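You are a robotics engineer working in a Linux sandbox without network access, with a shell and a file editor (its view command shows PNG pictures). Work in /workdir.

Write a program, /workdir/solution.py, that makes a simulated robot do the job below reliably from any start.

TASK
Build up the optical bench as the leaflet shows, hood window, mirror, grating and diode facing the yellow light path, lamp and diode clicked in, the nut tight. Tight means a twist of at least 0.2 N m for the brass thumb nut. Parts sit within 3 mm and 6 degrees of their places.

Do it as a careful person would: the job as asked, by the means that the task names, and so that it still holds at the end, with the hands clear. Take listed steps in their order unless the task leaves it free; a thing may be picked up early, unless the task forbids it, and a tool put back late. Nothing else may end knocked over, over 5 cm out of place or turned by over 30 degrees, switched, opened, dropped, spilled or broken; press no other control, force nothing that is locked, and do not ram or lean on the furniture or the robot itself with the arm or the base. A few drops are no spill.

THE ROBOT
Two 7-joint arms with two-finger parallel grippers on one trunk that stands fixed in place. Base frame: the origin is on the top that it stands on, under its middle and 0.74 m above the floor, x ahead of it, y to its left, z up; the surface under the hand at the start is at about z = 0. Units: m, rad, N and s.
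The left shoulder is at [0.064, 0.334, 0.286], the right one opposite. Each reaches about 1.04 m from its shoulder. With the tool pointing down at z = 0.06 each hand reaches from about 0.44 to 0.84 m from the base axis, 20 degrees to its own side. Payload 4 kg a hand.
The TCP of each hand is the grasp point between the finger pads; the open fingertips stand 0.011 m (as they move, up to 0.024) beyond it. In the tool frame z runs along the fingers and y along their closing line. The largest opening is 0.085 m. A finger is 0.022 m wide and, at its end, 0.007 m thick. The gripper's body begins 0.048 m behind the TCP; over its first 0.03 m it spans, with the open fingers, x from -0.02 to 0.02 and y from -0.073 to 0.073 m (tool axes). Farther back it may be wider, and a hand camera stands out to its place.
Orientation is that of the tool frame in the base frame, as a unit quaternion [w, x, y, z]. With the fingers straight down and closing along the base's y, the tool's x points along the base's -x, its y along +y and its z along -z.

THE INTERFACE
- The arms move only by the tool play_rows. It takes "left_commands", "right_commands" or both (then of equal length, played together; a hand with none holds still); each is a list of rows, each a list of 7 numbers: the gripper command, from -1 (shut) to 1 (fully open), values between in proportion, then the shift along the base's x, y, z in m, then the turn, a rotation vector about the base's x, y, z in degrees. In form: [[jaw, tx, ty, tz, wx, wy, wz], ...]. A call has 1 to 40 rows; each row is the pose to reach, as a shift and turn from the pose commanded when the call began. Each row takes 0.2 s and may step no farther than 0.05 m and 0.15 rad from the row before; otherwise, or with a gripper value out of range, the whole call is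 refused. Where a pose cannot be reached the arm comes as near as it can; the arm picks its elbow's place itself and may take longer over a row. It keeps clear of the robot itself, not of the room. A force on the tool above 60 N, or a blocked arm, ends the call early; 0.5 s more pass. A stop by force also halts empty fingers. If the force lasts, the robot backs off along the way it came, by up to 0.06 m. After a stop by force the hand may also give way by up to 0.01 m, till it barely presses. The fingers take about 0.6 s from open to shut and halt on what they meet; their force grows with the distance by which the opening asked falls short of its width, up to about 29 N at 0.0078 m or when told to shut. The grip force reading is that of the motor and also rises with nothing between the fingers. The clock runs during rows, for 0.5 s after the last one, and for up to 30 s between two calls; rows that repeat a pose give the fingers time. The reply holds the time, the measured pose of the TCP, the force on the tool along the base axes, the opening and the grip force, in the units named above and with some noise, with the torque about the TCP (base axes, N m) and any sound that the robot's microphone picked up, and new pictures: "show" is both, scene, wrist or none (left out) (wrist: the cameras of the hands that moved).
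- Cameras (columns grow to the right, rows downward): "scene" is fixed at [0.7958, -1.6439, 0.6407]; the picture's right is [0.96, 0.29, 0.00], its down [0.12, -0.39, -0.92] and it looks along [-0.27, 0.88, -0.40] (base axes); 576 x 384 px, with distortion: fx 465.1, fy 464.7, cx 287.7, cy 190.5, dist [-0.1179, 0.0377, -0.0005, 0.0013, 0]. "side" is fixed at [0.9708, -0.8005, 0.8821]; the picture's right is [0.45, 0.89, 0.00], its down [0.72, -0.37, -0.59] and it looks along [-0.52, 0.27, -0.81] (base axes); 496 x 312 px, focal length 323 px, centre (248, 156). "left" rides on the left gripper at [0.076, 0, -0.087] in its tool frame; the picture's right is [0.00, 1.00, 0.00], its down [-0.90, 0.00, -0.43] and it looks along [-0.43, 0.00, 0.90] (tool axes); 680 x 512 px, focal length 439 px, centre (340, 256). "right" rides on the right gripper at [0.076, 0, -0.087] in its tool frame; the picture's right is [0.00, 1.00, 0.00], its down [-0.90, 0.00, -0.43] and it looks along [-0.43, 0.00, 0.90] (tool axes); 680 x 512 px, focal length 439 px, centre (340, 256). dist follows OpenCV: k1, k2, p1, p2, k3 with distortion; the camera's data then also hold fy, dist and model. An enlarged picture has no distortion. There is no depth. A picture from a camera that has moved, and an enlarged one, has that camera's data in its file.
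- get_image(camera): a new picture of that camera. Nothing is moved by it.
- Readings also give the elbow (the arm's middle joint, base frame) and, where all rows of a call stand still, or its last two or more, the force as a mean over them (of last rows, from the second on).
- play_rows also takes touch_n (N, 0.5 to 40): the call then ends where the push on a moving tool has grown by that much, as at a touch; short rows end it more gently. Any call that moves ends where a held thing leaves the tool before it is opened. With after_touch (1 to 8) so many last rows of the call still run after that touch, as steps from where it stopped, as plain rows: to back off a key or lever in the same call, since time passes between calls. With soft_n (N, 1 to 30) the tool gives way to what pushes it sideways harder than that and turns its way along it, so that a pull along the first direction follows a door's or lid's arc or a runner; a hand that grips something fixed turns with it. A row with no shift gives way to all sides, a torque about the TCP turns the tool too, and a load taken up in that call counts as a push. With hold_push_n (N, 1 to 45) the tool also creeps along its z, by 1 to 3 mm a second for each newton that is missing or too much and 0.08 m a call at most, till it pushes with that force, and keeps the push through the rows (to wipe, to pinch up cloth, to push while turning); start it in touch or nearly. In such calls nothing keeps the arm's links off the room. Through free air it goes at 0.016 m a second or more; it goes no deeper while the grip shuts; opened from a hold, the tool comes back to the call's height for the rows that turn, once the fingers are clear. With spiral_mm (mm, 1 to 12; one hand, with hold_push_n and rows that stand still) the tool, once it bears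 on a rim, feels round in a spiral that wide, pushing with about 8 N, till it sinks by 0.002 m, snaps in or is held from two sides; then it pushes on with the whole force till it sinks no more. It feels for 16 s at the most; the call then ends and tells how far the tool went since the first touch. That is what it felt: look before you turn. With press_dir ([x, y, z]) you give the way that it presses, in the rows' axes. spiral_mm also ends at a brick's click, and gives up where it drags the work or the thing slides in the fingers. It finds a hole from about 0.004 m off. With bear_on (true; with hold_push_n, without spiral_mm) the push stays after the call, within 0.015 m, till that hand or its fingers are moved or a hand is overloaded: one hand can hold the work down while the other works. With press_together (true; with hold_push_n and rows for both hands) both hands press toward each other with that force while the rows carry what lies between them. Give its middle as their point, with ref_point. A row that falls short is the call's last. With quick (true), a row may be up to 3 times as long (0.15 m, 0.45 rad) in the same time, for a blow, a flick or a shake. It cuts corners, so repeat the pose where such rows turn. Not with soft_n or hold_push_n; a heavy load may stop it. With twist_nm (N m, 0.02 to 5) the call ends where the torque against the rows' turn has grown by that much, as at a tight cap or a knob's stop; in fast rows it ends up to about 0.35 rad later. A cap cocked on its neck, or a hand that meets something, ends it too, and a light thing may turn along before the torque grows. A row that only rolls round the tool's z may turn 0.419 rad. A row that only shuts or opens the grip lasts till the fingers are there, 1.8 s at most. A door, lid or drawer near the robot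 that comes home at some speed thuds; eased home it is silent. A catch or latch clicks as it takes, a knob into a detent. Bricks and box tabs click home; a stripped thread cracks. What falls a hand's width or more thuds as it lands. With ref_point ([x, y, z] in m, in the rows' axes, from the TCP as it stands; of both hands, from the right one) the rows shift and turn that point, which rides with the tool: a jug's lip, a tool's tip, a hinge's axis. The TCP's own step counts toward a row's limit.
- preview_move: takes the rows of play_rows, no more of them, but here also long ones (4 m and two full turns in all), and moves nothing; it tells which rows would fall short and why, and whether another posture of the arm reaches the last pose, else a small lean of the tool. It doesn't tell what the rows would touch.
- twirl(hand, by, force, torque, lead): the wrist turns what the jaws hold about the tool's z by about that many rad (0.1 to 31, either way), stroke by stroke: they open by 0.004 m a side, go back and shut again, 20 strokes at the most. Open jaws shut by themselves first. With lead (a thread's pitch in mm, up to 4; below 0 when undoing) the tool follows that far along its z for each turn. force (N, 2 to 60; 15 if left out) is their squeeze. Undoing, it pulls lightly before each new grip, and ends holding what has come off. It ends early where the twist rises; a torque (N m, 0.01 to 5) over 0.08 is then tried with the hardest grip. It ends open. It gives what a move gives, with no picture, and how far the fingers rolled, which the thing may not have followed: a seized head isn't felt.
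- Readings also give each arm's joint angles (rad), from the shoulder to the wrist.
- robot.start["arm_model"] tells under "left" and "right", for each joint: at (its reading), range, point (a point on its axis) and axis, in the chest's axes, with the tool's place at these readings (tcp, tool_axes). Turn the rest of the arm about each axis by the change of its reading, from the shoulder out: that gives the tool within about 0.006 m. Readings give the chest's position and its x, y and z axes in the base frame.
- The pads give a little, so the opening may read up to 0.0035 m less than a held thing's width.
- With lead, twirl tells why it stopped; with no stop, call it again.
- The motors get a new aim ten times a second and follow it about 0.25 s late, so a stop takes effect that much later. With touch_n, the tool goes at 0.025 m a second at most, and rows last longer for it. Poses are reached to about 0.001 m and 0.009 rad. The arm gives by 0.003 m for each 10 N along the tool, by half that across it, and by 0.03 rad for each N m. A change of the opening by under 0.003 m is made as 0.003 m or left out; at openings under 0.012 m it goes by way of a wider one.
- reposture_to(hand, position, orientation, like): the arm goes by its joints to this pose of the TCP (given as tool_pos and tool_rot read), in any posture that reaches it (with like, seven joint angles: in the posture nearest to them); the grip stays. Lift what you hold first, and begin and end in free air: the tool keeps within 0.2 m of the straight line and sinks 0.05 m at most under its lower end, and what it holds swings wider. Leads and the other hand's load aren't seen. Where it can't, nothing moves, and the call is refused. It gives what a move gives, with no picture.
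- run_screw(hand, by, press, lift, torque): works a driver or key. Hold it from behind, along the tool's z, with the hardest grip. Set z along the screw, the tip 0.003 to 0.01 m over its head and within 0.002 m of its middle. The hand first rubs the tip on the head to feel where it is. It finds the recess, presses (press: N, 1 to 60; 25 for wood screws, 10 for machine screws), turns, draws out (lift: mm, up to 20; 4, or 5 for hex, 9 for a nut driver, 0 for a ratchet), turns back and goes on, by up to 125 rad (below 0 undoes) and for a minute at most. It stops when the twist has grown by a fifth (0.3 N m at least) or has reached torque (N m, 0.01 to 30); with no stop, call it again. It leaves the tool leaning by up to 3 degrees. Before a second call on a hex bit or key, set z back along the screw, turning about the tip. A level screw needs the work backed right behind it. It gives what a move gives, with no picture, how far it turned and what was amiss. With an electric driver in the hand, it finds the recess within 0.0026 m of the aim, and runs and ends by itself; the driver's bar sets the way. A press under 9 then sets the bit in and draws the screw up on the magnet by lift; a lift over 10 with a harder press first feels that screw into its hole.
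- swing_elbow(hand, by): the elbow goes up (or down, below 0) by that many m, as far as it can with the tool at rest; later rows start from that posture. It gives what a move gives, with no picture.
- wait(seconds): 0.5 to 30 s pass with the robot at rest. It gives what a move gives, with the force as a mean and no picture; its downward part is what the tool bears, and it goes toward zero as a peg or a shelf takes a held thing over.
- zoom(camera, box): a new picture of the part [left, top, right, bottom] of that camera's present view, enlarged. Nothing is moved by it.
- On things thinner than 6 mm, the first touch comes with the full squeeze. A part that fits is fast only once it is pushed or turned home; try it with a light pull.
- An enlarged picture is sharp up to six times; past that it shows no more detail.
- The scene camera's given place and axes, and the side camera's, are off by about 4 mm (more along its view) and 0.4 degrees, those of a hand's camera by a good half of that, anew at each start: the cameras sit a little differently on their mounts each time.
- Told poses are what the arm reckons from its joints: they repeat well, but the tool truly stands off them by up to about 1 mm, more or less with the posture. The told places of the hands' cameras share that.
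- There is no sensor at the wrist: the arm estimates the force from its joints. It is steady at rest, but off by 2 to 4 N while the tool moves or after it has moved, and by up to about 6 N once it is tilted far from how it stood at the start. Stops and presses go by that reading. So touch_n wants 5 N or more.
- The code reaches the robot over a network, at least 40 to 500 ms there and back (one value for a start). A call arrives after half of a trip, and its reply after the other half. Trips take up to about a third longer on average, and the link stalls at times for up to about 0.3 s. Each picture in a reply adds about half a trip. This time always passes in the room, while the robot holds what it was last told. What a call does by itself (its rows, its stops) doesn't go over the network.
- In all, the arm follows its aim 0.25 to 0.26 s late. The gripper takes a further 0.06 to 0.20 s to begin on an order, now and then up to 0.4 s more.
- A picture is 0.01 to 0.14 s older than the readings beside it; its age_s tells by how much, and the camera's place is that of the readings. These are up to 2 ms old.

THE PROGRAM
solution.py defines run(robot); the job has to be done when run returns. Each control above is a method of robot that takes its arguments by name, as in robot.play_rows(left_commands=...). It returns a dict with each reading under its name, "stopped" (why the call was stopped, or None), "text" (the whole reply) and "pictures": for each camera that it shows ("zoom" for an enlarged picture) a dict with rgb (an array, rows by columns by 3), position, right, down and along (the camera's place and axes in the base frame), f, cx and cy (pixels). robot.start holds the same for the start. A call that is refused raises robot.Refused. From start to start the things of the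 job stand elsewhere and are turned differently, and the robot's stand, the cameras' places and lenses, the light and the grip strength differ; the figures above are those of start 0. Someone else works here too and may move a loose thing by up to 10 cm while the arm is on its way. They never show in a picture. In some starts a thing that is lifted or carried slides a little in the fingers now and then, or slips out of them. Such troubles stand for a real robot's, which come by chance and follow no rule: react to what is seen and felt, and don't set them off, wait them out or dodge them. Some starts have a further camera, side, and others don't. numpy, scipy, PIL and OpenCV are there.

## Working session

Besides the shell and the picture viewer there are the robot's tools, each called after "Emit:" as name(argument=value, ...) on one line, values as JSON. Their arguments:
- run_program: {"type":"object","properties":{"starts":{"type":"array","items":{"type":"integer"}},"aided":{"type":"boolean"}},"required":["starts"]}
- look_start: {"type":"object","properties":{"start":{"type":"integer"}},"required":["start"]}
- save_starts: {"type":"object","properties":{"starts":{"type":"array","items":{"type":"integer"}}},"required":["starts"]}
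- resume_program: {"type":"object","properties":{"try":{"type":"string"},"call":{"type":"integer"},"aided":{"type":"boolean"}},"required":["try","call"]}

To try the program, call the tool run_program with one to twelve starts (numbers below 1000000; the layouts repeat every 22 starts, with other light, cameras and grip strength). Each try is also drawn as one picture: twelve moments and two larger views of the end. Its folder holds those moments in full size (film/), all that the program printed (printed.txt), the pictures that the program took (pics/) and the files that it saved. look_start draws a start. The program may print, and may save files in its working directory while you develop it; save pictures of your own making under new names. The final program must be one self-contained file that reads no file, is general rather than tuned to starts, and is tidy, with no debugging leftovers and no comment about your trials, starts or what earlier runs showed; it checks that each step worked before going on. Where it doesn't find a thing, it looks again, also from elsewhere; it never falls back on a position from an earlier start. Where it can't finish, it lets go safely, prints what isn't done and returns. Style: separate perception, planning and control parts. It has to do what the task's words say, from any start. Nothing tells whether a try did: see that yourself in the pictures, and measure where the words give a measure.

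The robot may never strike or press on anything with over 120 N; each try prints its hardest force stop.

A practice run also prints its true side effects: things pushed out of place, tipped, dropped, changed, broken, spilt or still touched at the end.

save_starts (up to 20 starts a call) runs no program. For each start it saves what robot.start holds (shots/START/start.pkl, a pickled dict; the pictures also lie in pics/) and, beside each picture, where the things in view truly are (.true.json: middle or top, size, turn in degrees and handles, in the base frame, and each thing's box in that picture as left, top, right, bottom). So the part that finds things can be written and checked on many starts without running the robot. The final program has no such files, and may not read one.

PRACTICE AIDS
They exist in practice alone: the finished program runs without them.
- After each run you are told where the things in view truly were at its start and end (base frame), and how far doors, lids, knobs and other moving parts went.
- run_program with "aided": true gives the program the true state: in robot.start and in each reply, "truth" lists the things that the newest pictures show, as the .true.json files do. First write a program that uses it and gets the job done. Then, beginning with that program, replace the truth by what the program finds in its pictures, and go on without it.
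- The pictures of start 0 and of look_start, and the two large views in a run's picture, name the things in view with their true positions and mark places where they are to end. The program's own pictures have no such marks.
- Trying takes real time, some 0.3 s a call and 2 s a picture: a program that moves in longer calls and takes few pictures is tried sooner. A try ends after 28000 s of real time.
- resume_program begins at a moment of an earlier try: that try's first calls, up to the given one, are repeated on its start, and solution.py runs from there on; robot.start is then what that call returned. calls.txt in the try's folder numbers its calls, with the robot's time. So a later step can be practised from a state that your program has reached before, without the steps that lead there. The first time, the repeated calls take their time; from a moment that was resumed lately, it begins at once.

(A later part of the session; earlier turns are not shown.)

```bash
cd /workdir; cat dev/src/30_view.py dev/src/32_bench.py
```

```text
# ======================================================================================
# Perception
# ======================================================================================

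class Camera:
    """A hand camera: how it sits on the tool, and what is white to it."""

    MOUNT = pose(np.array([[0, -0.9027, -0.4303], [1, 0, 0], [0, -0.4303, 0.9027]]) / np.hypot(0.9027, 0.4303) ** np.array([0, 1, 1]),
                 (0.0757, 0, -0.087))

    def __init__(self, picture):
        self.f, self.size = picture["f"], np.array(picture["rgb"].shape[1::-1])
        self.error, self.turn, self.shift, self._offsets = np.eye(4), np.eye(3), np.zeros(3), []
        self.white, self.table = np.zeros(3), np.zeros(3)

    @property
    def mount(self):
        return self.MOUNT @ self.error

    def view(self, picture, tool, opening, links):
        """The view of a picture.  Its told pose is finer than the tool's, but stands off it by a fixed amount."""
        told, nominal = told_pose(picture), tool @ self.MOUNT
        self._offsets.append(np.concatenate([pos(nominal) - pos(told), spin_of(rot(nominal) @ rot(told).T)]))
        mean = np.mean(self._offsets[:40], axis=0)
        self.shift, self.turn = mean[:3], spin(mean[3:])
        return View(self, picture, told, [(hand_for(opening).shape, tool), (links, np.eye(4))])

    def balance(self, view, bench):
        """Takes the grey of the bench as neutral, and notes the tone of the table round it."""
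        spots = grid(np.arange(-170, 171, 10), np.arange(-120, 121, 10), [PLATE])
        outside = (np.abs(spots[:, :2]) - (115, 68)).max(1)
        uv, _, shown = view.shows(carry(bench, spots * MM))
        tones = tones_of(sample(view.rgb, uv))
        self.white, self.table = (np.median(tones[shown & where], 0) for where in (outside < -5, outside > 20))
        self.white[2] = self.table[2]

    def pixels(self, tool, points):
        """Where whole pictures from the tool poses would show the points, and whether they would."""
        local = carry(inverse(tool @ self.mount), points)
        uv = self.size / 2 + self.f * local[..., :2] / np.maximum(local[..., 2:], 1e-3)
        return uv, ((uv > 8) & (uv < self.size - 8)).all(-1)


class View:
    """A picture, the pose of its camera (x right, y down, z along) and what hides things in it."""

    def __init__(self, camera, picture, told, robot_parts):
        self.camera, self.told, self.robot_parts = camera, told, robot_parts
        self.rgb, self.f = np.ascontiguousarray(picture["rgb"]), picture["f"]
        self.centre = np.array([picture["cx"], picture["cy"]]) - 0.5

    @property
    def T(self):
        return pose(self.camera.turn @ rot(self.told), pos(self.told) + self.camera.shift) @ self.camera.error

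    def project(self, points):
        """Pixel places and depths of points."""
        T = self.T
        local = (points - pos(T)) @ rot(T)
        depth = np.maximum(local[..., 2], 1e-3)
        return self.centre + self.f * local[..., :2] / depth[..., None], depth

    def rays(self, uv):
        flat = (np.asarray(uv, float) - self.centre) / self.f
        return unit(np.concatenate([flat, np.ones_like(flat[..., :1])], -1)) @ rot(self.T).T

    def past_hand(self):
        """The part of the picture that looks past the fingers and the arm."""
        height, width = self.rgb.shape[:2]
        ways = self.rays(grid(np.arange(1.5, height, 4), np.arange(1.5, width, 4))[:, ::-1])
        hidden = hidden_by(self.robot_parts, pos(self.T) + ways, pos(self.T))
        hidden = cv2.dilate(hidden.reshape(len(range(2, height, 4)), -1).astype(np.uint8), np.ones((3, 3)))
        return cv2.resize(hidden, (width, height), interpolation=cv2.INTER_NEAREST) == 0

    def shows(self, points, others=()):
        """Pixel places and depths of points, and whether the picture shows them."""
        uv, depth = self.project(points)
        height, width = self.rgb.shape[:2]
        shown = ((uv > 3) & (uv < (width - 4, height - 4))).all(-1)
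        doubtful = shown & ~self.past_hand[np.clip(uv[..., 1], 0, height - 1).astype(int), np.clip(uv[..., 0], 0, width - 1).astype(int)]
        shown[doubtful] = ~hidden_by(self.robot_parts, points[doubtful], pos(self.T))
        shown[shown] = ~hidden_by(others, points[shown], pos(self.T))
        return uv, depth, shown

    def labels(self):
        """The index in LABELS of each pixel."""
        smooth = cv2.bilateralFilter(self.rgb, 5, 18, 2)
        red, blue, light = np.moveaxis(tones_of(smooth) - self.camera.white.astype(np.float32), -1, 0)
        table = self.camera.table - self.camera.white
        tinted = np.hypot(red - table[0], blue - table[1]) < 0.055
        if (tinted & (light > -0.7)).mean() > 0.1:
            light = light - np.clip(np.percentile(light[::4, ::4][tinted[::4, ::4]], 60), -0.5, 0.3)
        self.light = light.astype(np.float16)
        rules = {
            "table": tinted & (light > -0.8) & (light < 0.35),
            "red": (red > 0.45) & (blue > -0.5) & (red + blue > 0.2),
            "blue": (red < -0.2) & (blue > 0.2),
            "green": (red < -0.28) & (blue < -0.2) & (blue - 0.5 * red < 0),
            "brass": (blue < -0.52) & (red > -0.2),
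            "floor": (red > 0.06) & (red - blue > 0.15) & (light < -0.45) & (light > -1.3),
            "dark": light < -0.75,
            "copper": (red > 0.12) & (blue < -0.17),
            "tan": (np.abs(red - 0.025) < 0.055) & (blue < -0.092) & (blue > -0.24) & (light < 0.25),
            "grey": np.hypot(red, blue) < 0.2}
        return np.select(list(rules.values()), [np.uint8(LABELS.index(name)) for name in rules], np.uint8(LABELS.index("other")))

    def has(self, *names):
        """A map of the pixels with one of these labels."""
        return np.isin(LABELS, names)[self.labels]

    def labels_at(self, uv):
        height, width = self.labels.shape
        return self.labels[np.clip(uv[..., 1] + 0.5, 0, height - 1).astype(int), np.clip(uv[..., 0] + 0.5, 0, width - 1).astype(int)]

    def outline(self, things):
        """A map that is 1 where things, given as (shape, pose), would show."""
        mask = np.zeros(self.rgb.shape[:2], np.uint8)
        for shape, T in things:
            for solid in shape.solids:
                uv, depth = self.project(carry(T, solid.corners))
                if depth.min() > 0.01:
                    cv2.fillConvexPoly(mask, cv2.convexHull(uv.round().astype(np.int32)), 1)
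        return mask.astype(np.float32)

    def explained(self, known):
        """A map that is 1 where the picture shows the bare table or one of the known things."""
        def near(mask, size):
            return cv2.dilate(mask.astype(np.uint8), np.ones((int(size * self.f / 439) | 1,) * 2)) > 0

        benches, caddies = ([thing for thing in known if thing[0] in kinds] for kinds in ((BENCH,), CADDIES))
        parts = [thing for thing in known if thing[0] not in (BENCH, *CADDIES)] + [(POSTS, T) for _, T in benches]
        edges = self.edge_field(0)
        clear = near(self.outline(parts), 9) | self.has("table") & (edges[..., 0] + edges[..., 2] < 0.5)
        for plates, bare in ((caddies, self.has(*GROUND)),
                             (benches, self.has("table") | self.has("dark", "grey") & (self.light < -0.3))):
            clear |= near(self.outline(plates), 15) & ~near(~near(bare, 9), 9)
        return cv2.medianBlur((clear & self.past_hand).astype(np.uint8), 3)

    @functools.lru_cache(16)
    def edge_field(self, level):
        """The colour structure tensor of the picture shrunk by 2 ** level, in units of a clear edge."""
        image = self.rgb.astype(np.float32)
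        for _ in range(level):
            image = cv2.pyrDown(image)
        image = cv2.GaussianBlur(image, (0, 0), 0.6 if level else 0.8)
        light = cv2.GaussianBlur(image.mean(2), (0, 0), 4) + 60
        gx, gy = (cv2.Scharr(image, cv2.CV_32F, *way) / 32 for way in ((1, 0), (0, 1)))
        field = np.dstack([dot(gx, gx), dot(gx, gy), dot(gy, gy)]) / light[..., None] ** 2
        clear = max(0.03, 4 * np.sqrt(np.percentile(field[::3, ::3, 0] + field[::3, ::3, 2], 35)))
        return (field / clear ** 2).astype(np.float32)


def told_pose(picture):
    return pose(spin(spin_of(np.column_stack([picture[k] for k in ("right", "down", "along")]))), picture["position"])


def fixed_view(picture):
    """The view of a fixed camera, freed of its distortion."""
    K = np.array([[picture["f"], 0, picture["cx"]], [0, picture["f"], picture["cy"]], [0, 0, 1]])
    rgb = cv2.undistort(np.ascontiguousarray(picture["rgb"]), K, np.array(picture.get("dist", [0.0] * 5), float))
    return View(Camera(picture), {**picture, "rgb": rgb}, told_pose(picture), [])


def tones_of(rgb):
    """Logarithms of red over green, of blue over green and of the brightness."""
    logs = np.log(rgb.astype(np.float32) + 4)
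    return np.stack([logs[..., 0] - logs[..., 1], logs[..., 2] - logs[..., 1], logs.max(-1)], -1)


def blurred(image, size):
    return cv2.blur(image.astype(np.float32), (int(size) | 1,) * 2)


def sample(image, uv):
    """An image's values at the places uv, zero outside it."""
    flat = uv.reshape(-1, 2).astype(np.float32)
    padded = np.zeros((len(flat) // 1024 + 1, 1024, 2), np.float32)
    padded.reshape(-1, 2)[:len(flat)] = np.clip(flat, -1e4, 1e4)
    values = cv2.remap(image, padded, None, cv2.INTER_LINEAR)
    return values.reshape((-1,) + image.shape[2:])[:len(flat)].reshape(uv.shape[:-1] + image.shape[2:])


def hidden_by(others, points, eye):
    """Whether points are hidden from the eye by other things, given as (shape, pose)."""
    hidden = np.zeros(points.shape[:-1], bool)
    for shape, T in others:
        local, ways = (points - pos(T)) @ rot(T), unit((eye - points) @ rot(T))
        aside = cross(shape.middle - local, ways)
        near = ~hidden & (dot(aside, aside) < shape.reach ** 2)
        if near.any():
            hidden[near] = shape.hides(local[near], ways[near], np.linalg.norm(eye - points[near], axis=-1))
    return hidden


class Trace:
    """The edges that a shape would show in a view at several poses, and the picture's edges near them."""

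    def __init__(self, shape, T, view, slack, others=(), stride=1):
        pick, camera = slice(None, None, stride), view.T
        tangent, outward = shape.tangent[pick], shape.outward[pick]
        way = unit(carry(inverse(T), pos(camera)[None]) - shape.edge[pick])
        first, second = dot(way, shape.first[pick]), dot(way, shape.second[pick])
        owner, index = np.nonzero((np.maximum(first, second) > 0.1) | shape.is_outline[pick])
        way, crease = way[owner, index], np.minimum(first, second)[owner, index] > 0
        side = unit(cross(tangent[index], way))
        side *= np.where(dot(side, outward[index]) < 0, -1, 1)[:, None]
        local = shape.edge[pick][index] + shape.radius[pick][index, None] * np.where(crease[:, None], outward[index], side)
        points = np.einsum("nij,nj->ni", rot(T)[owner], local) + pos(T)[owner]
        uv, depth, shown = view.shows(points, others)
        shown[shown] = ~shape.hides(local[shown], way[shown])
        owner, index, points, way, crease, uv, depth = (a[shown] for a in (owner, index, points, way, crease, uv, depth))
        plane = cross(points - pos(camera), np.einsum("nij,nj->ni", rot(T)[owner], tangent[index])) @ rot(camera)
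        plane /= np.hypot(plane[:, 0], plane[:, 1])[:, None] + 1e-12
        self.owner, self.index, self.points, self.uv = owner, index * stride, points, uv
        self.normal, self.push, self.pixel = plane[:, :2], plane @ rot(camera).T, depth / view.f
        self.length = stride * (shape.length * shape.weight)[self.index] * np.sqrt(
            np.maximum(1 - dot(way, tangent[index]) ** 2, 0))
        self.blunt = crease & (shape.radius[self.index] > 0.3 * MM)
        self._search(view, slack)

    def _search(self, view, slack):
        """Finds each sample's offset to the picture's edges, and how well they bear it out (0 to 1)."""
        pixel = np.median(self.pixel) if len(self.pixel) else 1.0
        level = int(np.clip(np.round(np.log2(slack / pixel / 1.8)), 0, 3))
        step = self.pixel * 2 ** level
        spread = np.clip(slack / pixel / 2 ** level, 0.7, 5)
        offsets = np.arange(-np.ceil(2.2 * spread) - 1, np.ceil(2.2 * spread) + 2, dtype=np.float32)
        normal = self.normal.astype(np.float32)
        field = sample(view.edge_field(level), (self.uv / 2 ** level).astype(np.float32)[:, None] + offsets[:, None] * normal[:, None])
        nx, ny = normal.T[:, :, None]
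        across = nx * nx * field[..., 0] + 2 * nx * ny * field[..., 1] + ny * ny * field[..., 2]
        strength = np.sqrt(np.maximum(across - 3 * (field[..., 0] + field[..., 2] - across), 0))
        before, here, after = strength[:, :-2], strength[:, 1:-1], strength[:, 2:]
        peak = (here >= before) & (here > after)
        place = offsets[1:-1] + peak * (after - before) / np.maximum(4 * here - 2 * before - 2 * after, 1e-6)
        support = peak * np.maximum(here - 0.2, 0) / (here + 0.6) * np.exp(-0.5 * (place / np.float32(spread)) ** 2)
        self.support, vote = support.max(1), support * support * support
        self.offset = step * (vote * place).sum(1) / (vote.sum(1) + 1e-12)
        self.slack = spread * step

    def trust(self):
        """The weights of the offsets in a least squares fit."""
        return self.length * self.support / (self.support + 0.15) * np.where(self.blunt, 0.3, 1) / self.slack ** 2 / (4 * MM)

    def total(self, values, count):
        """The sums of values over the samples of each of the poses."""
        return sparse.csr_matrix((np.ones(len(self.owner)), (self.owner, np.arange(len(self.owner)))),
                                 (count, len(self.owner))) @ values


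def fit(shape, T, views, slacks, others=(), stride=1, freedom=np.eye(6), prior=None):
    """Moves poses till the shape's edges lie on those of the views, one step for each slack.

    Motions are shifts and turns about the shape's middle.  The columns of freedom are the allowed ones;
    a prior is an expected pose and the information matrix of the motion away from it.
    """
    for slack in slacks:
        centre = carry(T, shape.middle[None])[:, 0]
        H = np.tile(np.diag([1, 1, 1] + [shape.reach ** 2] * 3) * 0.3 / slack ** 2, (len(T), 1, 1))
        pull = np.zeros((len(T), 6))
        for view in views:
            trace = Trace(shape, T, view, slack, others, stride)
            J = np.hstack([trace.push, cross(trace.points - centre[trace.owner], trace.push)])
            weighted = trace.trust()[:, None] * J
            H += trace.total((weighted[:, :, None] * J[:, None]).reshape(-1, 36), len(T)).reshape(-1, 6, 6)
            pull += trace.total(weighted * trace.offset[:, None], len(T))
        if prior:
            expected, information = prior
            H += information
            pull += np.hstack([carry(expected, shape.middle[None]) - centre, spin_of(rot(expected) @ transposed(rot(T)))]) @ information
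        step = np.linalg.solve(freedom.T @ H @ freedom, (pull @ freedom)[..., None])[..., 0] @ freedom.T
        T = shifted(turned(T, step[:, 3:], centre), step[:, :3])
    return T


def edge_support(shape, T, views, slack, others=(), stride=1):
    """For each pose: the length of edge that the views bear out, and the length that they should show."""
    found, due = np.zeros(len(T)), np.zeros(len(T))
    for view in views:
        trace = Trace(shape, T, view, slack, others, stride)
        found += trace.total(trace.length * trace.support, len(T))
        due += trace.total(trace.length, len(T))
    return found, due


def overhead(view, image, cells, shape):
    """An image as seen from straight above on a grid of points, and where the view shows them."""
    uv, _ = view.project(cells)
    shown = sample(view.past_hand.astype(np.uint8), uv) > 0
    return sample(image, uv).reshape(shape + image.shape[2:]), shown.reshape(shape)


def best_rectangles(evidence, size, cell, count):
    """The likeliest places (x, y in cells, yaw) of a rectangle in a map that is 1 on it and -1 off it."""
    reach = int((np.hypot(*size) / 2 + 0.02) / cell)
    offsets = grid(*[np.arange(-reach, reach + 1) * cell] * 2)
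    yaws, scores = np.radians(np.arange(0, 180, 4)), []
    for yaw in yaws:
        outside = (np.abs(offsets @ about(2, yaw)[:2, :2]) - np.array(size) / 2).max(1).reshape(2 * reach + 1, -1)
        template = np.where(outside < 0, np.where(outside > -0.016, 1, 0.4), -1.0 * (outside < 0.016))
        scores.append(cv2.filter2D(evidence.astype(np.float32), -1, template / np.abs(template).sum(),
                                   borderType=cv2.BORDER_CONSTANT))
    score, turn = np.max(scores, 0), np.argmax(scores, 0)
    peaks = np.argwhere(score == ndimage.maximum_filter(score, reach))
    peaks = peaks[np.argsort(-score[tuple(peaks.T)])[:count]]
    return [(i, j, yaws[turn[i, j]]) for i, j in peaks if score[i, j] > 0.3]


FLAT = np.eye(6)[:, [0, 1, 5]]


def fit_flat(shape, places, views):
    """Fits a plate at places (middle, yaw), either way round: the share of its edges that is seen, it, its pose."""
    T = np.array([pose(about(2, yaw + flip), middle * (1, 1, 0)) for middle, yaw in places for flip in (0, np.pi)])
    T = fit(shape, T, views, np.array([5, 4, 3, 2, 1.5, 1]) * MM, freedom=FLAT)
    found, due = edge_support(shape, T, views, 1.2 * MM)
    share = found / (due + 0.3 * shape.length @ shape.weight)
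    return share.max(), shape, T[share.argmax()]


def find_bench(view):
    """The bench's pose if the view shows it: a dark grey plate with the right edges."""
    cell, eye, along = 4 * MM, pos(view.T), view.T[:3, 2]
    middle = eye - along * eye[2] / min(along[2], -0.5)
    steps = np.arange(-0.6, 0.6, cell)
    cells = grid(middle[0] + steps, middle[1] + steps, [PLATE * MM])
    rgb, shown = overhead(view, cv2.medianBlur(view.rgb, 5), cells, (len(steps),) * 2)
    logs = np.log(rgb + 4.0)
    is_plate = (np.ptp(logs, axis=-1) < 0.2) & (rgb.max(-1) < 0.68 * np.percentile(view.rgb.max(-1), 80))
    places = best_rectangles(np.where(is_plate, 1, -1) * shown, (0.23, 0.136), cell, 3)
    if not places:
        return 0.0, None
    return fit_flat(BENCH, [(cells[i * len(steps) + j], yaw) for i, j, yaw in places], [view])[::2]


def calibrate(camera, views, bench, slacks):
    """Finds the bench's pose together with the way that the camera really sits on the tool."""
    prior = np.diag(1 / np.array([1, 1, 1 * MM, 1] + [3 * MM] * 3 + [0.01] * 3) ** 2)
    for slack in slacks:
        state = np.concatenate([[0, 0, bench[2, 3], 0], pos(camera.error), spin_of(rot(camera.error))])
        H, pull = prior.copy(), -prior @ state
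        for view in views:
            trace, eye = Trace(BENCH, bench[None], view, slack), view.T
            J = np.hstack([trace.push, cross(trace.points - pos(bench), trace.push)[:, 2:],
                           -trace.push @ rot(eye), -cross(trace.points - pos(eye), trace.push) @ rot(eye)])
            weighted = 0.2 * trace.trust()[:, None] * J
            H, pull = H + weighted.T @ J, pull + weighted.T @ trace.offset
        step = np.linalg.solve(H, pull)
        bench = shifted(turned(bench, step[3] * Z, pos(bench)), step[:3])
        camera.error = camera.error @ pose(spin(step[7:]), step[4:7])
    for view in views:
        vars(view).pop("past_hand", None)
    return bench
```

```bash
cd /workdir; cat dev/src/34_search.py dev/src/36_space.py dev/src/38_scene.py
```

```text
def find_caddies(views, centre):
    """The caddies that the views show near a place, as (shape, pose)."""
    cell, steps = 4 * MM, np.arange(-0.6, 0.6, 4 * MM)
    cells = grid(centre[0] + steps, centre[1] + steps, [8 * MM])
    votes, seen = np.zeros((2, len(steps), len(steps)))
    for view in views:
        tone, shown = overhead(view, np.float32(view.has("tan")) - view.has("table"), cells, votes.shape)
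        votes, seen = votes + tone * shown, seen + np.abs(tone) * shown
    places = best_rectangles(votes / (seen + 0.5), (0.17, 0.13), cell, 3)
    found = []
    for i, j, yaw in places:
        place = np.array([centre[0] + steps[i], centre[1] + steps[j], 0])
        share, shape, T = max((fit_flat(shape, [(place, yaw)], best_views(views, place, 0.1)) for shape in CADDIES),
                              key=lambda result: result[0])
        if share > 0.3:
            found.append((shape, T))
    return found


def best_views(views, place, reach, count=4):
    """Sharp views from different sides that show the place, with some bare ground round it."""
    ring = place + reach * np.vstack([heading(np.arange(24) * np.pi / 12) * r for r in (0.7, 1.1, 1.5)])
    worth = np.zeros(len(views))
    for k, view in enumerate(views):
        uv, depth, shown = view.shows(np.vstack([place, ring]))
        bare = np.isin(view.labels_at(uv[shown]), [LABELS.index(name) for name in GROUND])
        if shown[0]:
            worth[k] = min(bare.mean() + 0.02, 0.4) * np.sqrt(shown.mean() * min(view.f / depth[0], 2500))
    ways, chosen = unit([pos(view.T) - place for view in views]), []
    floor = 0.12 * worth.max(initial=0)
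    while len(chosen) < count and worth.max(initial=0) > floor:
        chosen.append(worth.argmax())
        worth *= np.minimum(1, 0.3 + 1.5 * np.linalg.norm(ways - ways[chosen[-1]], axis=1))
        worth[chosen[-1]] = 0
    return [views[k] for k in chosen]


def likely_places(labels, views, centre, span, known):
    """Places near a centre where the views agree on a small unknown thing with these labels, the likeliest first."""
    steps = np.arange(-span, span, 6 * MM)
    cells = grid(centre[0] + steps, centre[1] + steps, np.array([8, 16, 24, 34, 46, 64]) * MM)
    votes, seen = np.zeros((2, len(cells)))
    for view in views:
        uv, scale = view.project(cells)[0], MM * view.f / view.project(centre)[1]
        explained = view.explained(known)
        openness = np.clip(2.5 * blurred(explained, 90 * scale) - 0.5, 0, 1) * view.past_hand
        votes += sample(openness * blurred(view.has(*labels) * (1 - explained) - 0.4 * view.has(*GROUND), 14 * scale), uv)
        seen += sample(np.maximum(openness, np.float32(0.3) * view.past_hand), uv)
    score = ndimage.gaussian_filter(np.maximum(votes / (seen + 1), 0).reshape(len(steps), len(steps), -1), 0.8)
    peaks = np.flatnonzero((score == ndimage.maximum_filter(score, (5, 5, 9))) & (score > 0.05))
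    return cells[peaks[np.argsort(-score.ravel()[peaks])]]


def colour_match(shape, T, views, others=(), samples=None):
    """How well the views' labels go with the shape at each pose; 1 if they all do.

    With a number of samples it is a quick guess, which takes no account of what is hidden.
    """
    pick = shape.order[:samples or 500]
    points, normals, areas = shape.points[pick], shape.normals[pick], shape.areas[pick]
    world, total = carry(T, points), np.zeros(len(T))
    for view in views:
        way = unit(carry(inverse(T), pos(view.T)[None]) - shape.middle)[:, 0]
        facing = way @ normals.T
        owner, index = np.nonzero(facing > 0)
        if samples:
            uv, shown = view.project(world[owner, index])[0], True
        else:
            uv, _, shown = view.shows(world[owner, index], others)
            shown[shown] = ~shape.hides(points[index[shown]], way[owner[shown]])
        colours = shape.colours[pick][index]
        reflected = 2 * facing[owner, index] * (rot(T)[:, 2] @ normals.T)[owner, index] - dot(rot(T)[:, 2], way)[owner]
        colours[(colours == COLOURS.index("metal")) & (reflected < 0)] = COLOURS.index("mirroring")
        agreement = AGREEMENT[colours, view.labels_at(uv)]
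        total += np.bincount(owner, shown * agreement * areas[index] * facing[owner, index], len(T))
    return total / (len(views) * areas.sum() / 4)


def merit(shape, T, views, others=(), slack=0.8 * MM):
    """How well the views bear out the shape at each pose, by its edges and by its colours."""
    found, due = edge_support(shape, T, views, slack, others)
    usual = 0.4 * len(views) * shape.length @ shape.weight
    return 1.5 * (found - 0.15 * due) / (0.5 * due + 0.5 * usual) + 0.5 * colour_match(shape, T, views, others)


def lowest(shape, T):
    return (rot(T)[..., 2, :] @ shape.corners.T).min(-1) + T[..., 2, 3]


def distinct(part, T, count, angle):
    """The first few of the poses that differ from each other by more than an angle or a few millimetres."""
    centres, kept = carry(T, part.shape.middle[None])[:, 0], []
    for k in range(len(T)):
        apart = angle_between(rot(T[kept])[:, None], rot(T[k] @ part.twins)).min(1)
        if not ((apart < angle) & (np.linalg.norm(centres[kept] - centres[k], axis=1) < angle * 0.02)).any():
            kept.append(k)
            if len(kept) == count:
                break
    return T[kept]


FLIPS = pose(Rotation.create_group("O").as_matrix())


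def turned_over(part, T):
    """The poses that a part could be mistaken for: quarter turns about its own middle or axis."""
    spins = pose(about(2, np.arange(12) * np.pi / 6)) if part is HOOD else FLIPS[:0]
    middle = part.shape.middle * (Z if part is HOOD else 1)
    turns = np.concatenate([FLIPS, spins, spins @ pose(about(0, np.pi))])
    return T @ pose(t=middle) @ turns @ pose(t=-middle)


def laid_flat(shape, T):
    """The poses turned so that their most upright axis is upright, standing on the table and on a caddy."""
    up = rot(T)[np.arange(len(T)), :, np.abs(rot(T)[:, 2]).argmax(1)]
    up = up * np.sign(up[:, 2:])
    T = turned(T, unit(cross(up, Z)) * np.arccos(np.minimum(up[:, 2:], 1)), carry(T, shape.middle[None])[:, 0])
    return np.concatenate([shifted(T, (level - lowest(shape, T))[:, None] * Z) for level in (0, 8 * MM)])


def jittered(shape, T, size, rng):
    """The poses moved at random by about so much."""
    centres = carry(T, shape.middle[None])[:, 0]
    return shifted(turned(T, rng.normal(0, 0.6 * size / shape.reach, centres.shape), centres), rng.normal(0, 0.7 * size, centres.shape))


def refine(part, T, views, others=(), slacks=(2.5, 1.5, 1)):
    """Fits the poses to the views; returns them and their merits, the best first.  Lying flat counts a little."""
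    shape, slacks = part.shape, np.array(slacks) * MM
    T = fit(shape, T, views, slacks, others)
    flat = laid_flat(shape, T)
    flat = flat[np.abs(carry(flat, shape.corners) - np.tile(carry(T, shape.corners), (2, 1, 1))).max((1, 2)) < 6 * MM]
    if len(flat):
        T = np.concatenate([fit(shape, distinct(part, flat, 12, 0.1), views, slacks[1:], others, freedom=FLAT), T])
    low = lowest(shape, T)
    is_flat = (np.abs(rot(T)[:, 2]).max(1) > 1 - 1e-9) & ((np.abs(low) < 1e-6) | (np.abs(low - 8 * MM) < 1e-6))
    worth = merit(shape, T, views, others, slacks[-1]) + 0.04 * is_flat - 40 * np.maximum(-low - 1.5 * MM, 0)
    order = np.argsort(-worth)
    return T[order], worth[order]


def guesses(part, place, views, level):
    """Poses near a place, on ground of about this level, whose colours go with the views, found by random climbing."""
    shape, rng, count = part.shape, np.random.default_rng(1), 120 if part.is_round else 500
    R = Rotation.random(count, rng).as_matrix()
    R[::2] = about(2, rng.uniform(0, 2 * np.pi, count // 2)) @ rot(FLIPS[rng.integers(24, size=count // 2)])
    T = pose(R, place + rng.normal(0, 8 * MM, (count, 3)) - R @ shape.middle)
    T = shifted(T, (level + rng.uniform(0, 10 * MM, count) - lowest(shape, T))[:, None] * Z)
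    worth = np.full(count, -np.inf)
    for size in np.geomspace(8 * MM, 1.5 * MM, 15):
        trial = jittered(shape, T, size, rng)
        low = lowest(shape, trial)
        gain = colour_match(shape, trial, views, samples=110) - 25 * (np.maximum(-low, 0) + np.maximum(low - level - 0.012, 0))
        T[gain > worth], worth = trial[gain > worth], np.maximum(gain, worth)
    return distinct(part, T[np.argsort(-worth)], 14 if part.is_round else 36, 0.35)


def search(part, T, views, others):
    """The poses of a part that the views bear out best, and their merits, starting from rough poses."""
    shape, rng = part.shape, np.random.default_rng(2)
    T, worth = refine(part, fit(shape, T, views, np.array([4, 3]) * MM, stride=2), views)
    if worth[0] < 0.45 * part.enough:
        return T, worth
    T, _ = refine(part, distinct(part, np.concatenate([T[:3], turned_over(part, T[0])]), 50, 0.15), views)
    T = distinct(part, T, 4, 0.15)
    T, _ = refine(part, np.concatenate([T, jittered(shape, T[[0, 0, 1 % len(T)] * 7], 4 * MM, rng)]), views)
    return refine(part, distinct(part, T, 5, 0.15), views, others, (1.5, 1, 0.8))


def overflow(part, T, views, known):
    """The share of a thin band round the part's outline that has its labels too, and is no known thing."""
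    shares = []
    for view in views:
        scale = MM * view.f / view.project(pos(T))[1]
        away = cv2.distanceTransform(np.uint8(1 - view.outline([(part.shape, T)])), cv2.DIST_L2, 3) / scale
        band = (away > 3) & (away < 8) & view.past_hand
        shares.append((view.has(*part.labels) & (view.explained(known) == 0))[band].sum() / (band.sum() + 1))
    return np.median(shares)


class Relief:
    """The heights of whatever else stands round the bench: the space that no view has seen through."""

    CELL, SPAN, TOP = 8 * MM, 0.7, 0.288

    def __init__(self, centre):
        steps = np.arange(-self.SPAN, self.SPAN, self.CELL)
        self.axes = (centre[0] + steps, centre[1] + steps, np.arange(self.CELL / 2, self.TOP, self.CELL))
        self.solid = np.ones([len(axis) for axis in self.axes], bool)
        self.on_table, self.on_floor = np.zeros((2,) + self.solid.shape[:2], bool)
        self.origin = np.array([axis[0] for axis in self.axes])

    def carve(self, view, known):
        """Clears the space through which a view sees the bare table, the floor or a known thing."""
        clear = view.explained(known)
        room = cv2.distanceTransform(np.pad(clear, 1), cv2.DIST_L2, 3)[1:-1, 1:-1]
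        index = np.nonzero(self.solid)
        uv, depth = view.project(self.origin + self.CELL * np.column_stack(index))
        self.solid[index] = sample(room, uv) < 0.55 * self.CELL * view.f / depth
        uv = view.project(grid(*self.axes[:2], [0.0]))[0].reshape(self.on_table.shape + (2,))
        floor, ground = (sample(blurred(view.has(*names) & view.past_hand, 17), uv) for names in (("floor",), ("floor", *GROUND)))
        self.on_floor |= (floor > 0.15) & (ground > 0.7)
        self.on_table |= sample(blurred(view.has("table") * clear, 5), uv) > 0.95
        for stale in ("table", "heights", "field", "walls"):
            vars(self).pop(stale, None)

    def table(self):
        """How far each cell lies inside the outline of the table top."""
        top = np.zeros(self.on_table.shape, np.uint8)
        cells = np.argwhere(ndimage.binary_opening(self.on_table, iterations=3))
        if len(cells):
            cv2.fillConvexPoly(top, cv2.convexHull(cells[:, ::-1].astype(np.int32)), 1)
        return self.CELL * ndimage.distance_transform_edt(top)

    def heights(self):
        """The tops of the uncleared columns that stand on the table; small holes in them are bridged."""
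        heights = self.CELL * (self.solid[..., 0] & ~(self.on_floor & (self.table < 0.03)))
        for k in range(1, self.solid.shape[2]):
            heights[self.solid[..., k] & (heights >= max(k - 3, 1) * self.CELL - MM)] = (k + 1) * self.CELL
        return heights * (ndimage.binary_opening(heights > 0, np.ones((3, 3))) | (heights > 0.035))

    def field(self):
        levels = np.arange(self.CELL / 2, self.TOP + 0.1, self.CELL)
        gaps = ndimage.distance_transform_edt(levels > self.heights[..., None])
        return Field((gaps - 0.7) * self.CELL, self.origin, self.CELL)

    def walls(self):
        """How far each cell lies from the distant unseen ground, on which something of any height may stand."""
        offsets = grid(*self.axes[:2]) - self.origin[:2] - self.SPAN
        far = (np.hypot(*offsets.T) > 0.56) & (np.hypot(*grid(*self.axes[:2]).T) > 0.6)
        unseen = ndimage.binary_opening(self.heights > self.TOP - MM, iterations=5, border_value=1)
        return self.CELL * ndimage.distance_transform_edt(~(far.reshape(unseen.shape) & unseen))

    @property
    def bulky(self):
        """The cells under things that are larger than any part."""
        bulky = ndimage.binary_opening(self.heights > 0, np.ones((3, 3)), 4)
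        return ndimage.binary_dilation(bulky, np.ones((3, 3)), 3, self.heights > 0)

    def under(self, places, cells):
        """The values of a map of the cells under places."""
        index = np.clip((places[..., :2] - self.origin[:2]) / self.CELL + 0.5, 0, len(cells) - 1).astype(int)
        return cells[index[..., 0], index[..., 1]]


def information(R, shifts, turns):
    """The information matrix of a motion with these spreads along and about the axes R."""
    axes = np.kron(np.eye(2), R)
    return axes @ np.diag(1 / np.array([*shifts, *turns]) ** 2) @ axes.T


CLOSE = np.array([3, 2, 1.3, 0.8, 0.5, 0.4]) * MM


class Scene:
    """What is known of the things on the table."""

    def __init__(self, centre):
        self.bench, self.caddies, self.relief = None, [], Relief(centre)
        self.poses, self.unsure = {}, set()

    def things(self, but=None):
        """The known things as (shape, pose)."""
        bench = [] if self.bench is None else [(BENCH, self.bench)]
        return bench + self.caddies + [(part.shape, T) for part, T in self.poses.items() if part is not but]

    def middle(self, part):
        return carry(self.poses[part], part.shape.middle[None])[0]

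    def is_over_bench(self, place):
        return (np.abs(carry(inverse(self.bench), place[None])[0, :2]) < (0.115, 0.068)).all()

    def misfit(self, part, T=None):
        """How far a part stands off its seat and by what angle."""
        T = inverse(self.bench @ part.seat) @ (self.poses[part] if T is None else T)
        angle = np.arccos(np.clip(T[2, 2], -1, 1)) if part.is_round else angle_between(rot(T), rot(part.twins)).min()
        return np.linalg.norm(carry(T, part.shape.middle[None])[0] - part.shape.middle), angle

    def find(self, part, views, centre, span):
        """Looks for a part in the views, within a span of the centre; tells whether it is found."""
        self.poses.pop(part, None)
        known, best = self.things(), part.enough
        places = likely_places(part.labels, views, centre, span, known)
        places = places[np.argsort(np.arange(len(places)) + 8 * self.relief.under(places, self.relief.bulky))]
        for place in places[:16]:
            chosen = best_views(views, place, 0.04)
            if len(chosen) < 2:
                continue
            T, worth = search(part, guesses(part, place, chosen, PLATE * MM * self.is_over_bench(place)), chosen, known)
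            credit = worth[0] - overflow(part, T[0], chosen, known) if worth[0] > best else 0
            if credit > best:
                best, self.poses[part] = credit, T[0]
            if best > 1.4 * part.enough:
                break
        self.unsure.discard(part)
        if part in self.poses and part in (MIRROR, GRATING) and self.poses[part][2, 0] < -0.7:
            self.unsure.add(part)
        return part in self.poses

    def follow(self, part, views):
        """Fits a part anew in close views; tells whether it is still about where it was."""
        known, rng, expected = self.things(but=part), np.random.default_rng(3), self.poses[part]
        starts = np.concatenate([expected[None], jittered(part.shape, np.tile(expected, (11, 1, 1)), 2 * MM, rng)])
        prior = expected, information(np.eye(3), [2.5 * MM] * 3, [0.12] * 3)
        T = fit(part.shape, starts, views, CLOSE[:4], known, prior=prior)
        T, worth = refine(part, distinct(part, T, 8, 0.03), views, known, (0.8, 0.6, 0.5))
        if worth[0] > 0.8 * part.enough:
            self.poses[part] = T[0]
        return worth[0] > 0.8 * part.enough

    def follow_held(self, part, tool, grip, view):
        """The tool's pose in the frame of the part that it holds; None if the view doesn't show it there."""
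        expected, known = tool @ inverse(grip), self.things(but=part)
        pivot = pos(tool) + 0.016 * rot(tool)[:, 2]
        moves = grid([0, -0.15, 0.15, -0.35, 0.35], [0, -4 * MM, 4 * MM], [0, -4 * MM, 4 * MM])
        starts = shifted(turned(expected, moves[:, :1] * rot(tool)[:, 1], pivot), moves[:, 1:] @ rot(tool)[:, ::2].T)
        prior = expected, information(rot(tool), (4 * MM, 0.4 * MM, 4 * MM), (0.03, 0.25, 0.05))
        T = fit(part.shape, distinct(part, fit(part.shape, starts, [view], CLOSE[:3], known, 2, prior=prior), 20, 0.03),
                [view], CLOSE[2:], known, prior=prior)
        worth = merit(part.shape, T, [view], known, 0.5 * MM)
        worth -= 3 * np.linalg.norm(carry(T, part.shape.corners) - carry(expected, part.shape.corners), axis=-1).mean(1)
        return inverse(T[worth.argmax()]) @ tool if worth.max() > 0.5 * part.enough else None

    def follow_bench(self, view, held=()):
        """Fits the bench anew in a close view; tells whether it is still about where it was."""
        others = [(part.shape, T) for part, T in self.poses.items()] + list(held)
        prior = self.bench, information(np.eye(3), (3 * MM, 3 * MM, 0.5 * MM), (1, 1, 0.02))
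        starts = shifted(self.bench, grid([0, -3 * MM, 3 * MM], [0, -3 * MM, 3 * MM], [0]))
        T = fit(BENCH, starts, [view], CLOSE[1:], others, freedom=np.eye(6)[:, [0, 1, 2, 5]], prior=prior)
        found, due = edge_support(BENCH, T, [view], 0.5 * MM, others)
        share = found / (due + 0.02)
        if share.max() > 0.2:
            self.move_bench(T[share.argmax()])
        return share.max() > 0.2

    def move_bench(self, T):
        for part in self.poses:
            if self.is_over_bench(self.middle(part)):
                self.poses[part] = T @ inverse(self.bench) @ self.poses[part]
        self.bench = T

    def gaps(self, centres, radii, but=None, table=True):
        """How far balls stand off the table and off all that stands on it."""
        shape, centres = centres.shape[:-1], centres.reshape(-1, 3)
        radii = np.broadcast_to(radii, shape).ravel()
        gaps = np.minimum(centres[:, 2] if table else 1.0, self.relief.under(centres, self.relief.walls))
        near = np.flatnonzero(centres[:, 2] < Relief.TOP + 0.1)
        gaps[near] = np.minimum(gaps[near], self.relief.field.at(centres[near]))
        low = np.flatnonzero(centres[:, 2] - radii < 0.12)
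        for thing, T in self.things(but):
            offsets = centres[low] - carry(T, thing.middle[None])
            near = low[dot(offsets, offsets) < (thing.reach + radii[low] + 0.03) ** 2]
            gaps[near] = np.minimum(gaps[near], thing.field.at((centres[near] - pos(T)) @ rot(T)))
        return (gaps - radii).reshape(shape)
```

```bash
cd /workdir; cat dev/src/40_limb.py dev/src/42_grasp.py
```

```text
# ======================================================================================
# Planning
# ======================================================================================

class Limb:
    """The geometry of one arm; the left one is the mirror image of the right one."""

    LOW = np.array([-3.054, -2.199, -3.054, 0.035, -3.054, -2.042, -3.054])
    HIGH = np.array([3.054, 2.199, 3.054, 2.53, 3.054, 2.042, 3.054])
    AXES = ((2, 1), (1, 1), (2, -1), (1, 1), (2, -1), (1, 1), (2, -1))
    LINKS = np.array([[0.06, -0.33, 0.2858], [0, -0.0054, 0], [0, -0.0064, 0.2104], [0, 0.0064, 0.2104],
                      [0, 0.0064, 0.2084], [0, 0.0002, 0.1059], [0, 0.0002, 0.1675]])
    UPPER, FORE, FLANGE, WRIST = 0.4208, 0.3143, 0.142, 0.3095
    SWIVELS = np.radians([-54, -36, -18, 0, 18, 36, 54])

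    def __init__(self, side):
        self.mirror = np.array([1.0, 1.0 if side == "right" else -1.0, 1.0])
        self.shoulder = self.LINKS[0] * self.mirror

    def chain(self, q):
        """The joints' places and axes, and the tool's pose."""
        R, place = np.eye(3), np.zeros(np.shape(q)[:-1] + (3,))
        places, axes = [], []
        for k, (link, (axis, sign)) in enumerate(zip(self.LINKS, self.AXES)):
            place = place + R @ link
            R = R @ about(axis, sign * q[..., k])
            places.append(place * self.mirror)
            axes.append(sign * R[..., axis] * self.mirror * self.mirror[1])
        tool = pose(R * (-1, -1, 1) * np.outer(self.mirror, self.mirror), (place + self.FLANGE * R[..., 2]) * self.mirror)
        return np.stack(places, -2), np.stack(axes, -2), tool

    def tool(self, q):
        return self.chain(q)[2]

    def balls(self, q):
        """Balls that cover the upper arm and the forearm: centres, radii."""
        places = self.chain(q)[0]
        shoulder, elbow, wrist = places[..., 0:1, :], places[..., 3:4, :], places[..., 5:6, :]
        upper, fore = np.linspace(0, 1, 7)[:, None], np.linspace(0, 1, 6)[1:, None]
        return (np.concatenate([shoulder + upper * (elbow - shoulder), elbow + fore * (wrist - elbow)], -2),
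                np.array([0.07] + [0.06] * 5 + [0.07] + [0.052] * 5))

    def links(self, q):
        """The column, the upper arm and the forearm, as a shape that hides things."""
        shoulder, elbow, wrist = self.chain(q)[0][[0, 3, 5]]
        shape = Shape()
        for a, b in ((shoulder * (1, 1, 0), shoulder + 0.04 * Z), (shoulder, elbow), (elbow, wrist)):
            shape.solids.append(Solid(frame(*(a + b) / 2 / MM, unit(b - a)), (0.056, 0.056, np.linalg.norm(b - a) / 2), True))
        return shape

    def postures(self, T):
        """Joint angles that nearly reach the tool poses, for several places of the elbow."""
        R = rot(T) * np.outer(self.mirror, self.mirror)
        wrist = pos(T) * self.mirror - self.WRIST * R[..., 2] - self.LINKS[0]
        span, way = np.linalg.norm(wrist, axis=-1), unit(wrist)
        bend = np.arccos(np.clip((span ** 2 - self.UPPER ** 2 - self.FORE ** 2) / (2 * self.UPPER * self.FORE), -1, 1))
        ahead = (self.UPPER ** 2 - self.FORE ** 2 + span ** 2) / (2 * span)
        aside = unit(cross(Z, way))
        out = (np.cos(self.SWIVELS)[:, None] * cross(way, aside)[..., None, :]
               + np.sin(self.SWIVELS)[:, None] * aside[..., None, :])
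        elbow = (ahead[..., None] * way)[..., None, :] + np.sqrt(np.maximum(self.UPPER ** 2 - ahead ** 2, 0))[..., None, None] * out
        upper, fore = unit(elbow), wrist[..., None, :] - elbow
        q1, q2 = np.arctan2(upper[..., 1], upper[..., 0]), np.arccos(np.clip(upper[..., 2], -1, 1))
        base = about(2, q1) @ about(1, q2)
        fore = np.einsum("...ji,...j->...i", base, fore)
        q3, q4 = -np.arctan2(fore[..., 1], fore[..., 0]), np.broadcast_to(bend[..., None], q1.shape)
        W = transposed(base @ about(2, -q3) @ about(1, q4)) @ (R * (-1, -1, 1))[..., None, :, :]
        back = np.cos(q3) < 0
        q1, q2, q3 = q1 - back * np.pi * np.sign(q1), np.where(back, -q2, q2), q3 - back * np.pi * np.sign(q3)
        return np.stack([q1, q2, q3, q4, -np.arctan2(W[..., 1, 2], W[..., 0, 2]), np.arccos(np.clip(W[..., 2, 2], -1, 1)),
                         -np.arctan2(W[..., 2, 1], -W[..., 2, 0])], -1)

    def room(self, q):
        """How far postures keep off the joints' limits and off singular postures, beyond a margin."""
        room = np.minimum(q - self.LOW, self.HIGH - q) - (0.1, 0.1, 0.15, 0.03, 0.15, 0.05, 0.1)
        return np.minimum(room.min(-1), np.minimum(q[..., 3] - 0.3, q[..., 5] - 0.15))

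    def strain(self, q):
        """How awkward postures are."""
        room = self.room(q)
        return np.where(room > 0.04, 8 * np.maximum(0.29 - room, 0) ** 2, np.inf)

    def track(self, q, T):
        """The postures with which the arm would follow rows of tool poses (rows along the first axis), and its misses."""
        path, misses = [], []
        for goal in T:
            for _ in range(3):
                places, axes, tool = self.chain(q)
                J = np.concatenate([cross(axes, pos(tool)[..., None, :] - places), 0.3 * axes], -1)
                miss = np.concatenate([pos(goal) - pos(tool), 0.15 * cross(transposed(rot(tool)), transposed(rot(goal))).sum(-2)], -1)
                step = (J @ np.linalg.solve(transposed(J) @ J + 2e-4 * np.eye(6), miss[..., None]))[..., 0]
                q = np.clip(q + np.clip(step, -0.3, 0.3), self.LOW + 0.03, self.HIGH - 0.03)
            path.append(q)
            misses.append(np.linalg.norm(miss, axis=-1))
        return np.array(path), np.array(misses)


DOWN = np.diag([-1.0, 1.0, -1.0])
SPARE, HOVER, LIFT = 9 * MM, 70 * MM, 45 * MM
STEEPEST = np.radians(77)


def tilt_of(T):
    """How far tools lean from pointing straight down."""
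    return np.arccos(np.clip(-T[..., 2, 2], -1, 1))


def drawn_back(T, distance):
    """The tool poses drawn back along their fingers."""
    return shifted(T, -np.asarray(distance)[..., None] * rot(T)[..., 2])


def hand_balls(T, openings):
    """Balls that cover the hand at the tool poses and openings: centres, and radii with a margin."""
    sizes, index = np.unique(np.broadcast_to(np.round(np.minimum(openings, Hand.WIDEST) / MM), T.shape[:-2]), return_inverse=True)
    hands = [hand_at(size) for size in sizes] or [hand_at(0)]
    centres = np.array([hand.centres for hand in hands])[index.reshape(T.shape[:-2])]
    return carry(T, centres), hands[0].radii + np.where(hands[0].radii < 6 * MM, 0.5 * MM, 2 * MM)


def mass_centre(shape):
    cells = grid(*[np.arange(a + MM, b, 1.9 * MM) for a, b in zip(shape.corners.min(0), shape.corners.max(0))])
    return cells[shape.distance(cells) < 0].mean(0)


def pad_contacts(shape, R, tips):
    """Where pads with the axes R and their tips at these places (x, z) close on a shape.

    Gives the places of the two faces along y, the middle of the contact and how poor the hold is.
    """
    local, facing = shape.points @ R, shape.normals @ R[:, 1]
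    flat = local[:, ::2]
    beyond = np.maximum(np.abs(flat[:, 0] - tips[:, :1]) - Hand.PAD_HALF, flat[:, 1] - tips[:, 1:])
    delicate = np.isin(shape.colours, [COLOURS.index(name) for name in ("glass", "rainbow", "copper")])
    faces, middles, poor = [], [], 0
    for side in (1, -1):
        face = np.where(beyond < 2 * MM, side * local[:, 1], -1).max(1)
        touch = shape.areas * ((beyond < -1.2 * MM) & (tips[:, 1:] - flat[:, 1] < Hand.PAD_LENGTH - 3 * MM)
                               & (side * facing > 0.95) & (side * local[:, 1] > face[:, None] - 0.4 * MM))
        area = touch.sum(1) + 1e-12
        middle = touch @ flat / area[:, None]
        spread = np.sqrt(np.maximum(touch @ dot(flat, flat) / area - dot(middle, middle), 1e-9))
        poor = poor + np.where((area > 8 * MM * MM) & (spread > 1.3 * MM),
                               1.3 * MM / spread + 9 * MM * MM / area + 2.5 * (touch @ delicate > 0), np.inf)
        faces.append(side * face)
        middles.append(middle)
    return faces, np.mean(middles, 0), np.where(np.linalg.norm(middles[0] - middles[1], axis=1) < 3.5 * MM, poor, np.inf)


def lean_cost(T, weight):
    tilt = tilt_of(T)
    return np.where(tilt < STEEPEST, weight * (tilt / np.radians(45)) ** 2 + 6 * np.maximum(tilt - 1.05, 0), np.inf)


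def gap_cost(gaps, least):
    return np.where(gaps > least, np.clip(1 - gaps / (3 * MM), 0, None) ** 2, np.inf)


def bare_costs(T, widths, least):
    """The cost of gripping at the tool poses over a bare table."""
    centres, radii = hand_balls(T, widths)
    return lean_cost(T, 0.6) + gap_cost((centres[..., 2] - radii).min(-1), least)


class Grasps:
    """The ways to hold a part.

    T:      the tool's poses in the part's frame
    width:  the widths between the pads
    cost:   how poor the holds are
    bare:   for each of the part's rests, what it costs to have the hand there
    """

    def __init__(self, part):
        centre, found = mass_centre(part.shape), []
        for shape, axis, step in part.holds:
            angles = [0] if part.is_round and axis[2] else np.arange(0, 360, 15 if part is HOOD else 7.5)
            ways = spin(np.multiply.outer(np.radians(angles), axis)) @ (X if abs(axis[2]) > 0.01 else Z)
            found += [self._from_way(part, shape, centre, np.column_stack([cross(axis, way), axis, way]), step) for way in ways]
        T, width, cost, bare = map(np.concatenate, zip(*filter(None, found)))
        good = cost < cost.min() + 6
        self.T, self.width, self.cost, self.bare = T[good], width[good], cost[good], bare[good].T

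    @staticmethod
    def _from_way(part, shape, centre, R, step):
        """The best grasps on a shape within a part, with the tool's axes R."""
        across = np.linspace(-1, 1, 2 * round(6 / step) + 1) * (14 * MM if part is HOOD else 10 * MM)
        extent = shape.corners @ R[:, 2]
        depths = np.arange(extent.min() + 4 * MM, min(extent.min() + 0.044, extent.max() + 0.012), step * MM)
        tips = grid((centre if shape is part.shape else shape.middle) @ R[:, 0] + across, depths)
        (right, left), middle, poor = pad_contacts(shape, R, tips)
        cost = poor + np.linalg.norm(middle - (centre @ R)[::2], axis=1) / 0.06 + np.abs(middle[:, 0] - tips[:, 0]) / 0.05
        k = np.argsort(cost)[:np.isfinite(cost).sum()].repeat(2)
        if not len(k):
            return None
        width, is_flipped = right[k] - left[k], np.arange(len(k)) % 2
        places = np.column_stack([tips[k, 0], (right[k] + left[k]) / 2, tips[k, 1] - [hand_for(w).tip for w in width]])
        T = pose(R * np.array([[1, 1, 1], [-1, -1, 1]])[is_flipped, None], places @ R.T)
        bare = bare_costs(part.rests[:, None] @ T, width, 0.8 * MM).T
        hands = [hand_balls(T, width + spare) for spare in (4 * MM, SPARE)]
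        free = np.flatnonzero(np.all([(part.shape.field.at(centres) > radii).all(1) for centres, radii in hands], 0))
        kinds = np.column_stack([np.round(tips[k] / (5 * MM)), is_flipped, np.isfinite(bare), bare < 1.2])
        keep = free[np.unique(kinds[free], axis=0, return_index=True)[1]]
        return T[keep], width[keep], cost[k[keep]] + 0.4 * (width[keep] < 8 * MM), bare[keep]


@functools.lru_cache(2)
def grasps_of(part):
    return Grasps(part)
```

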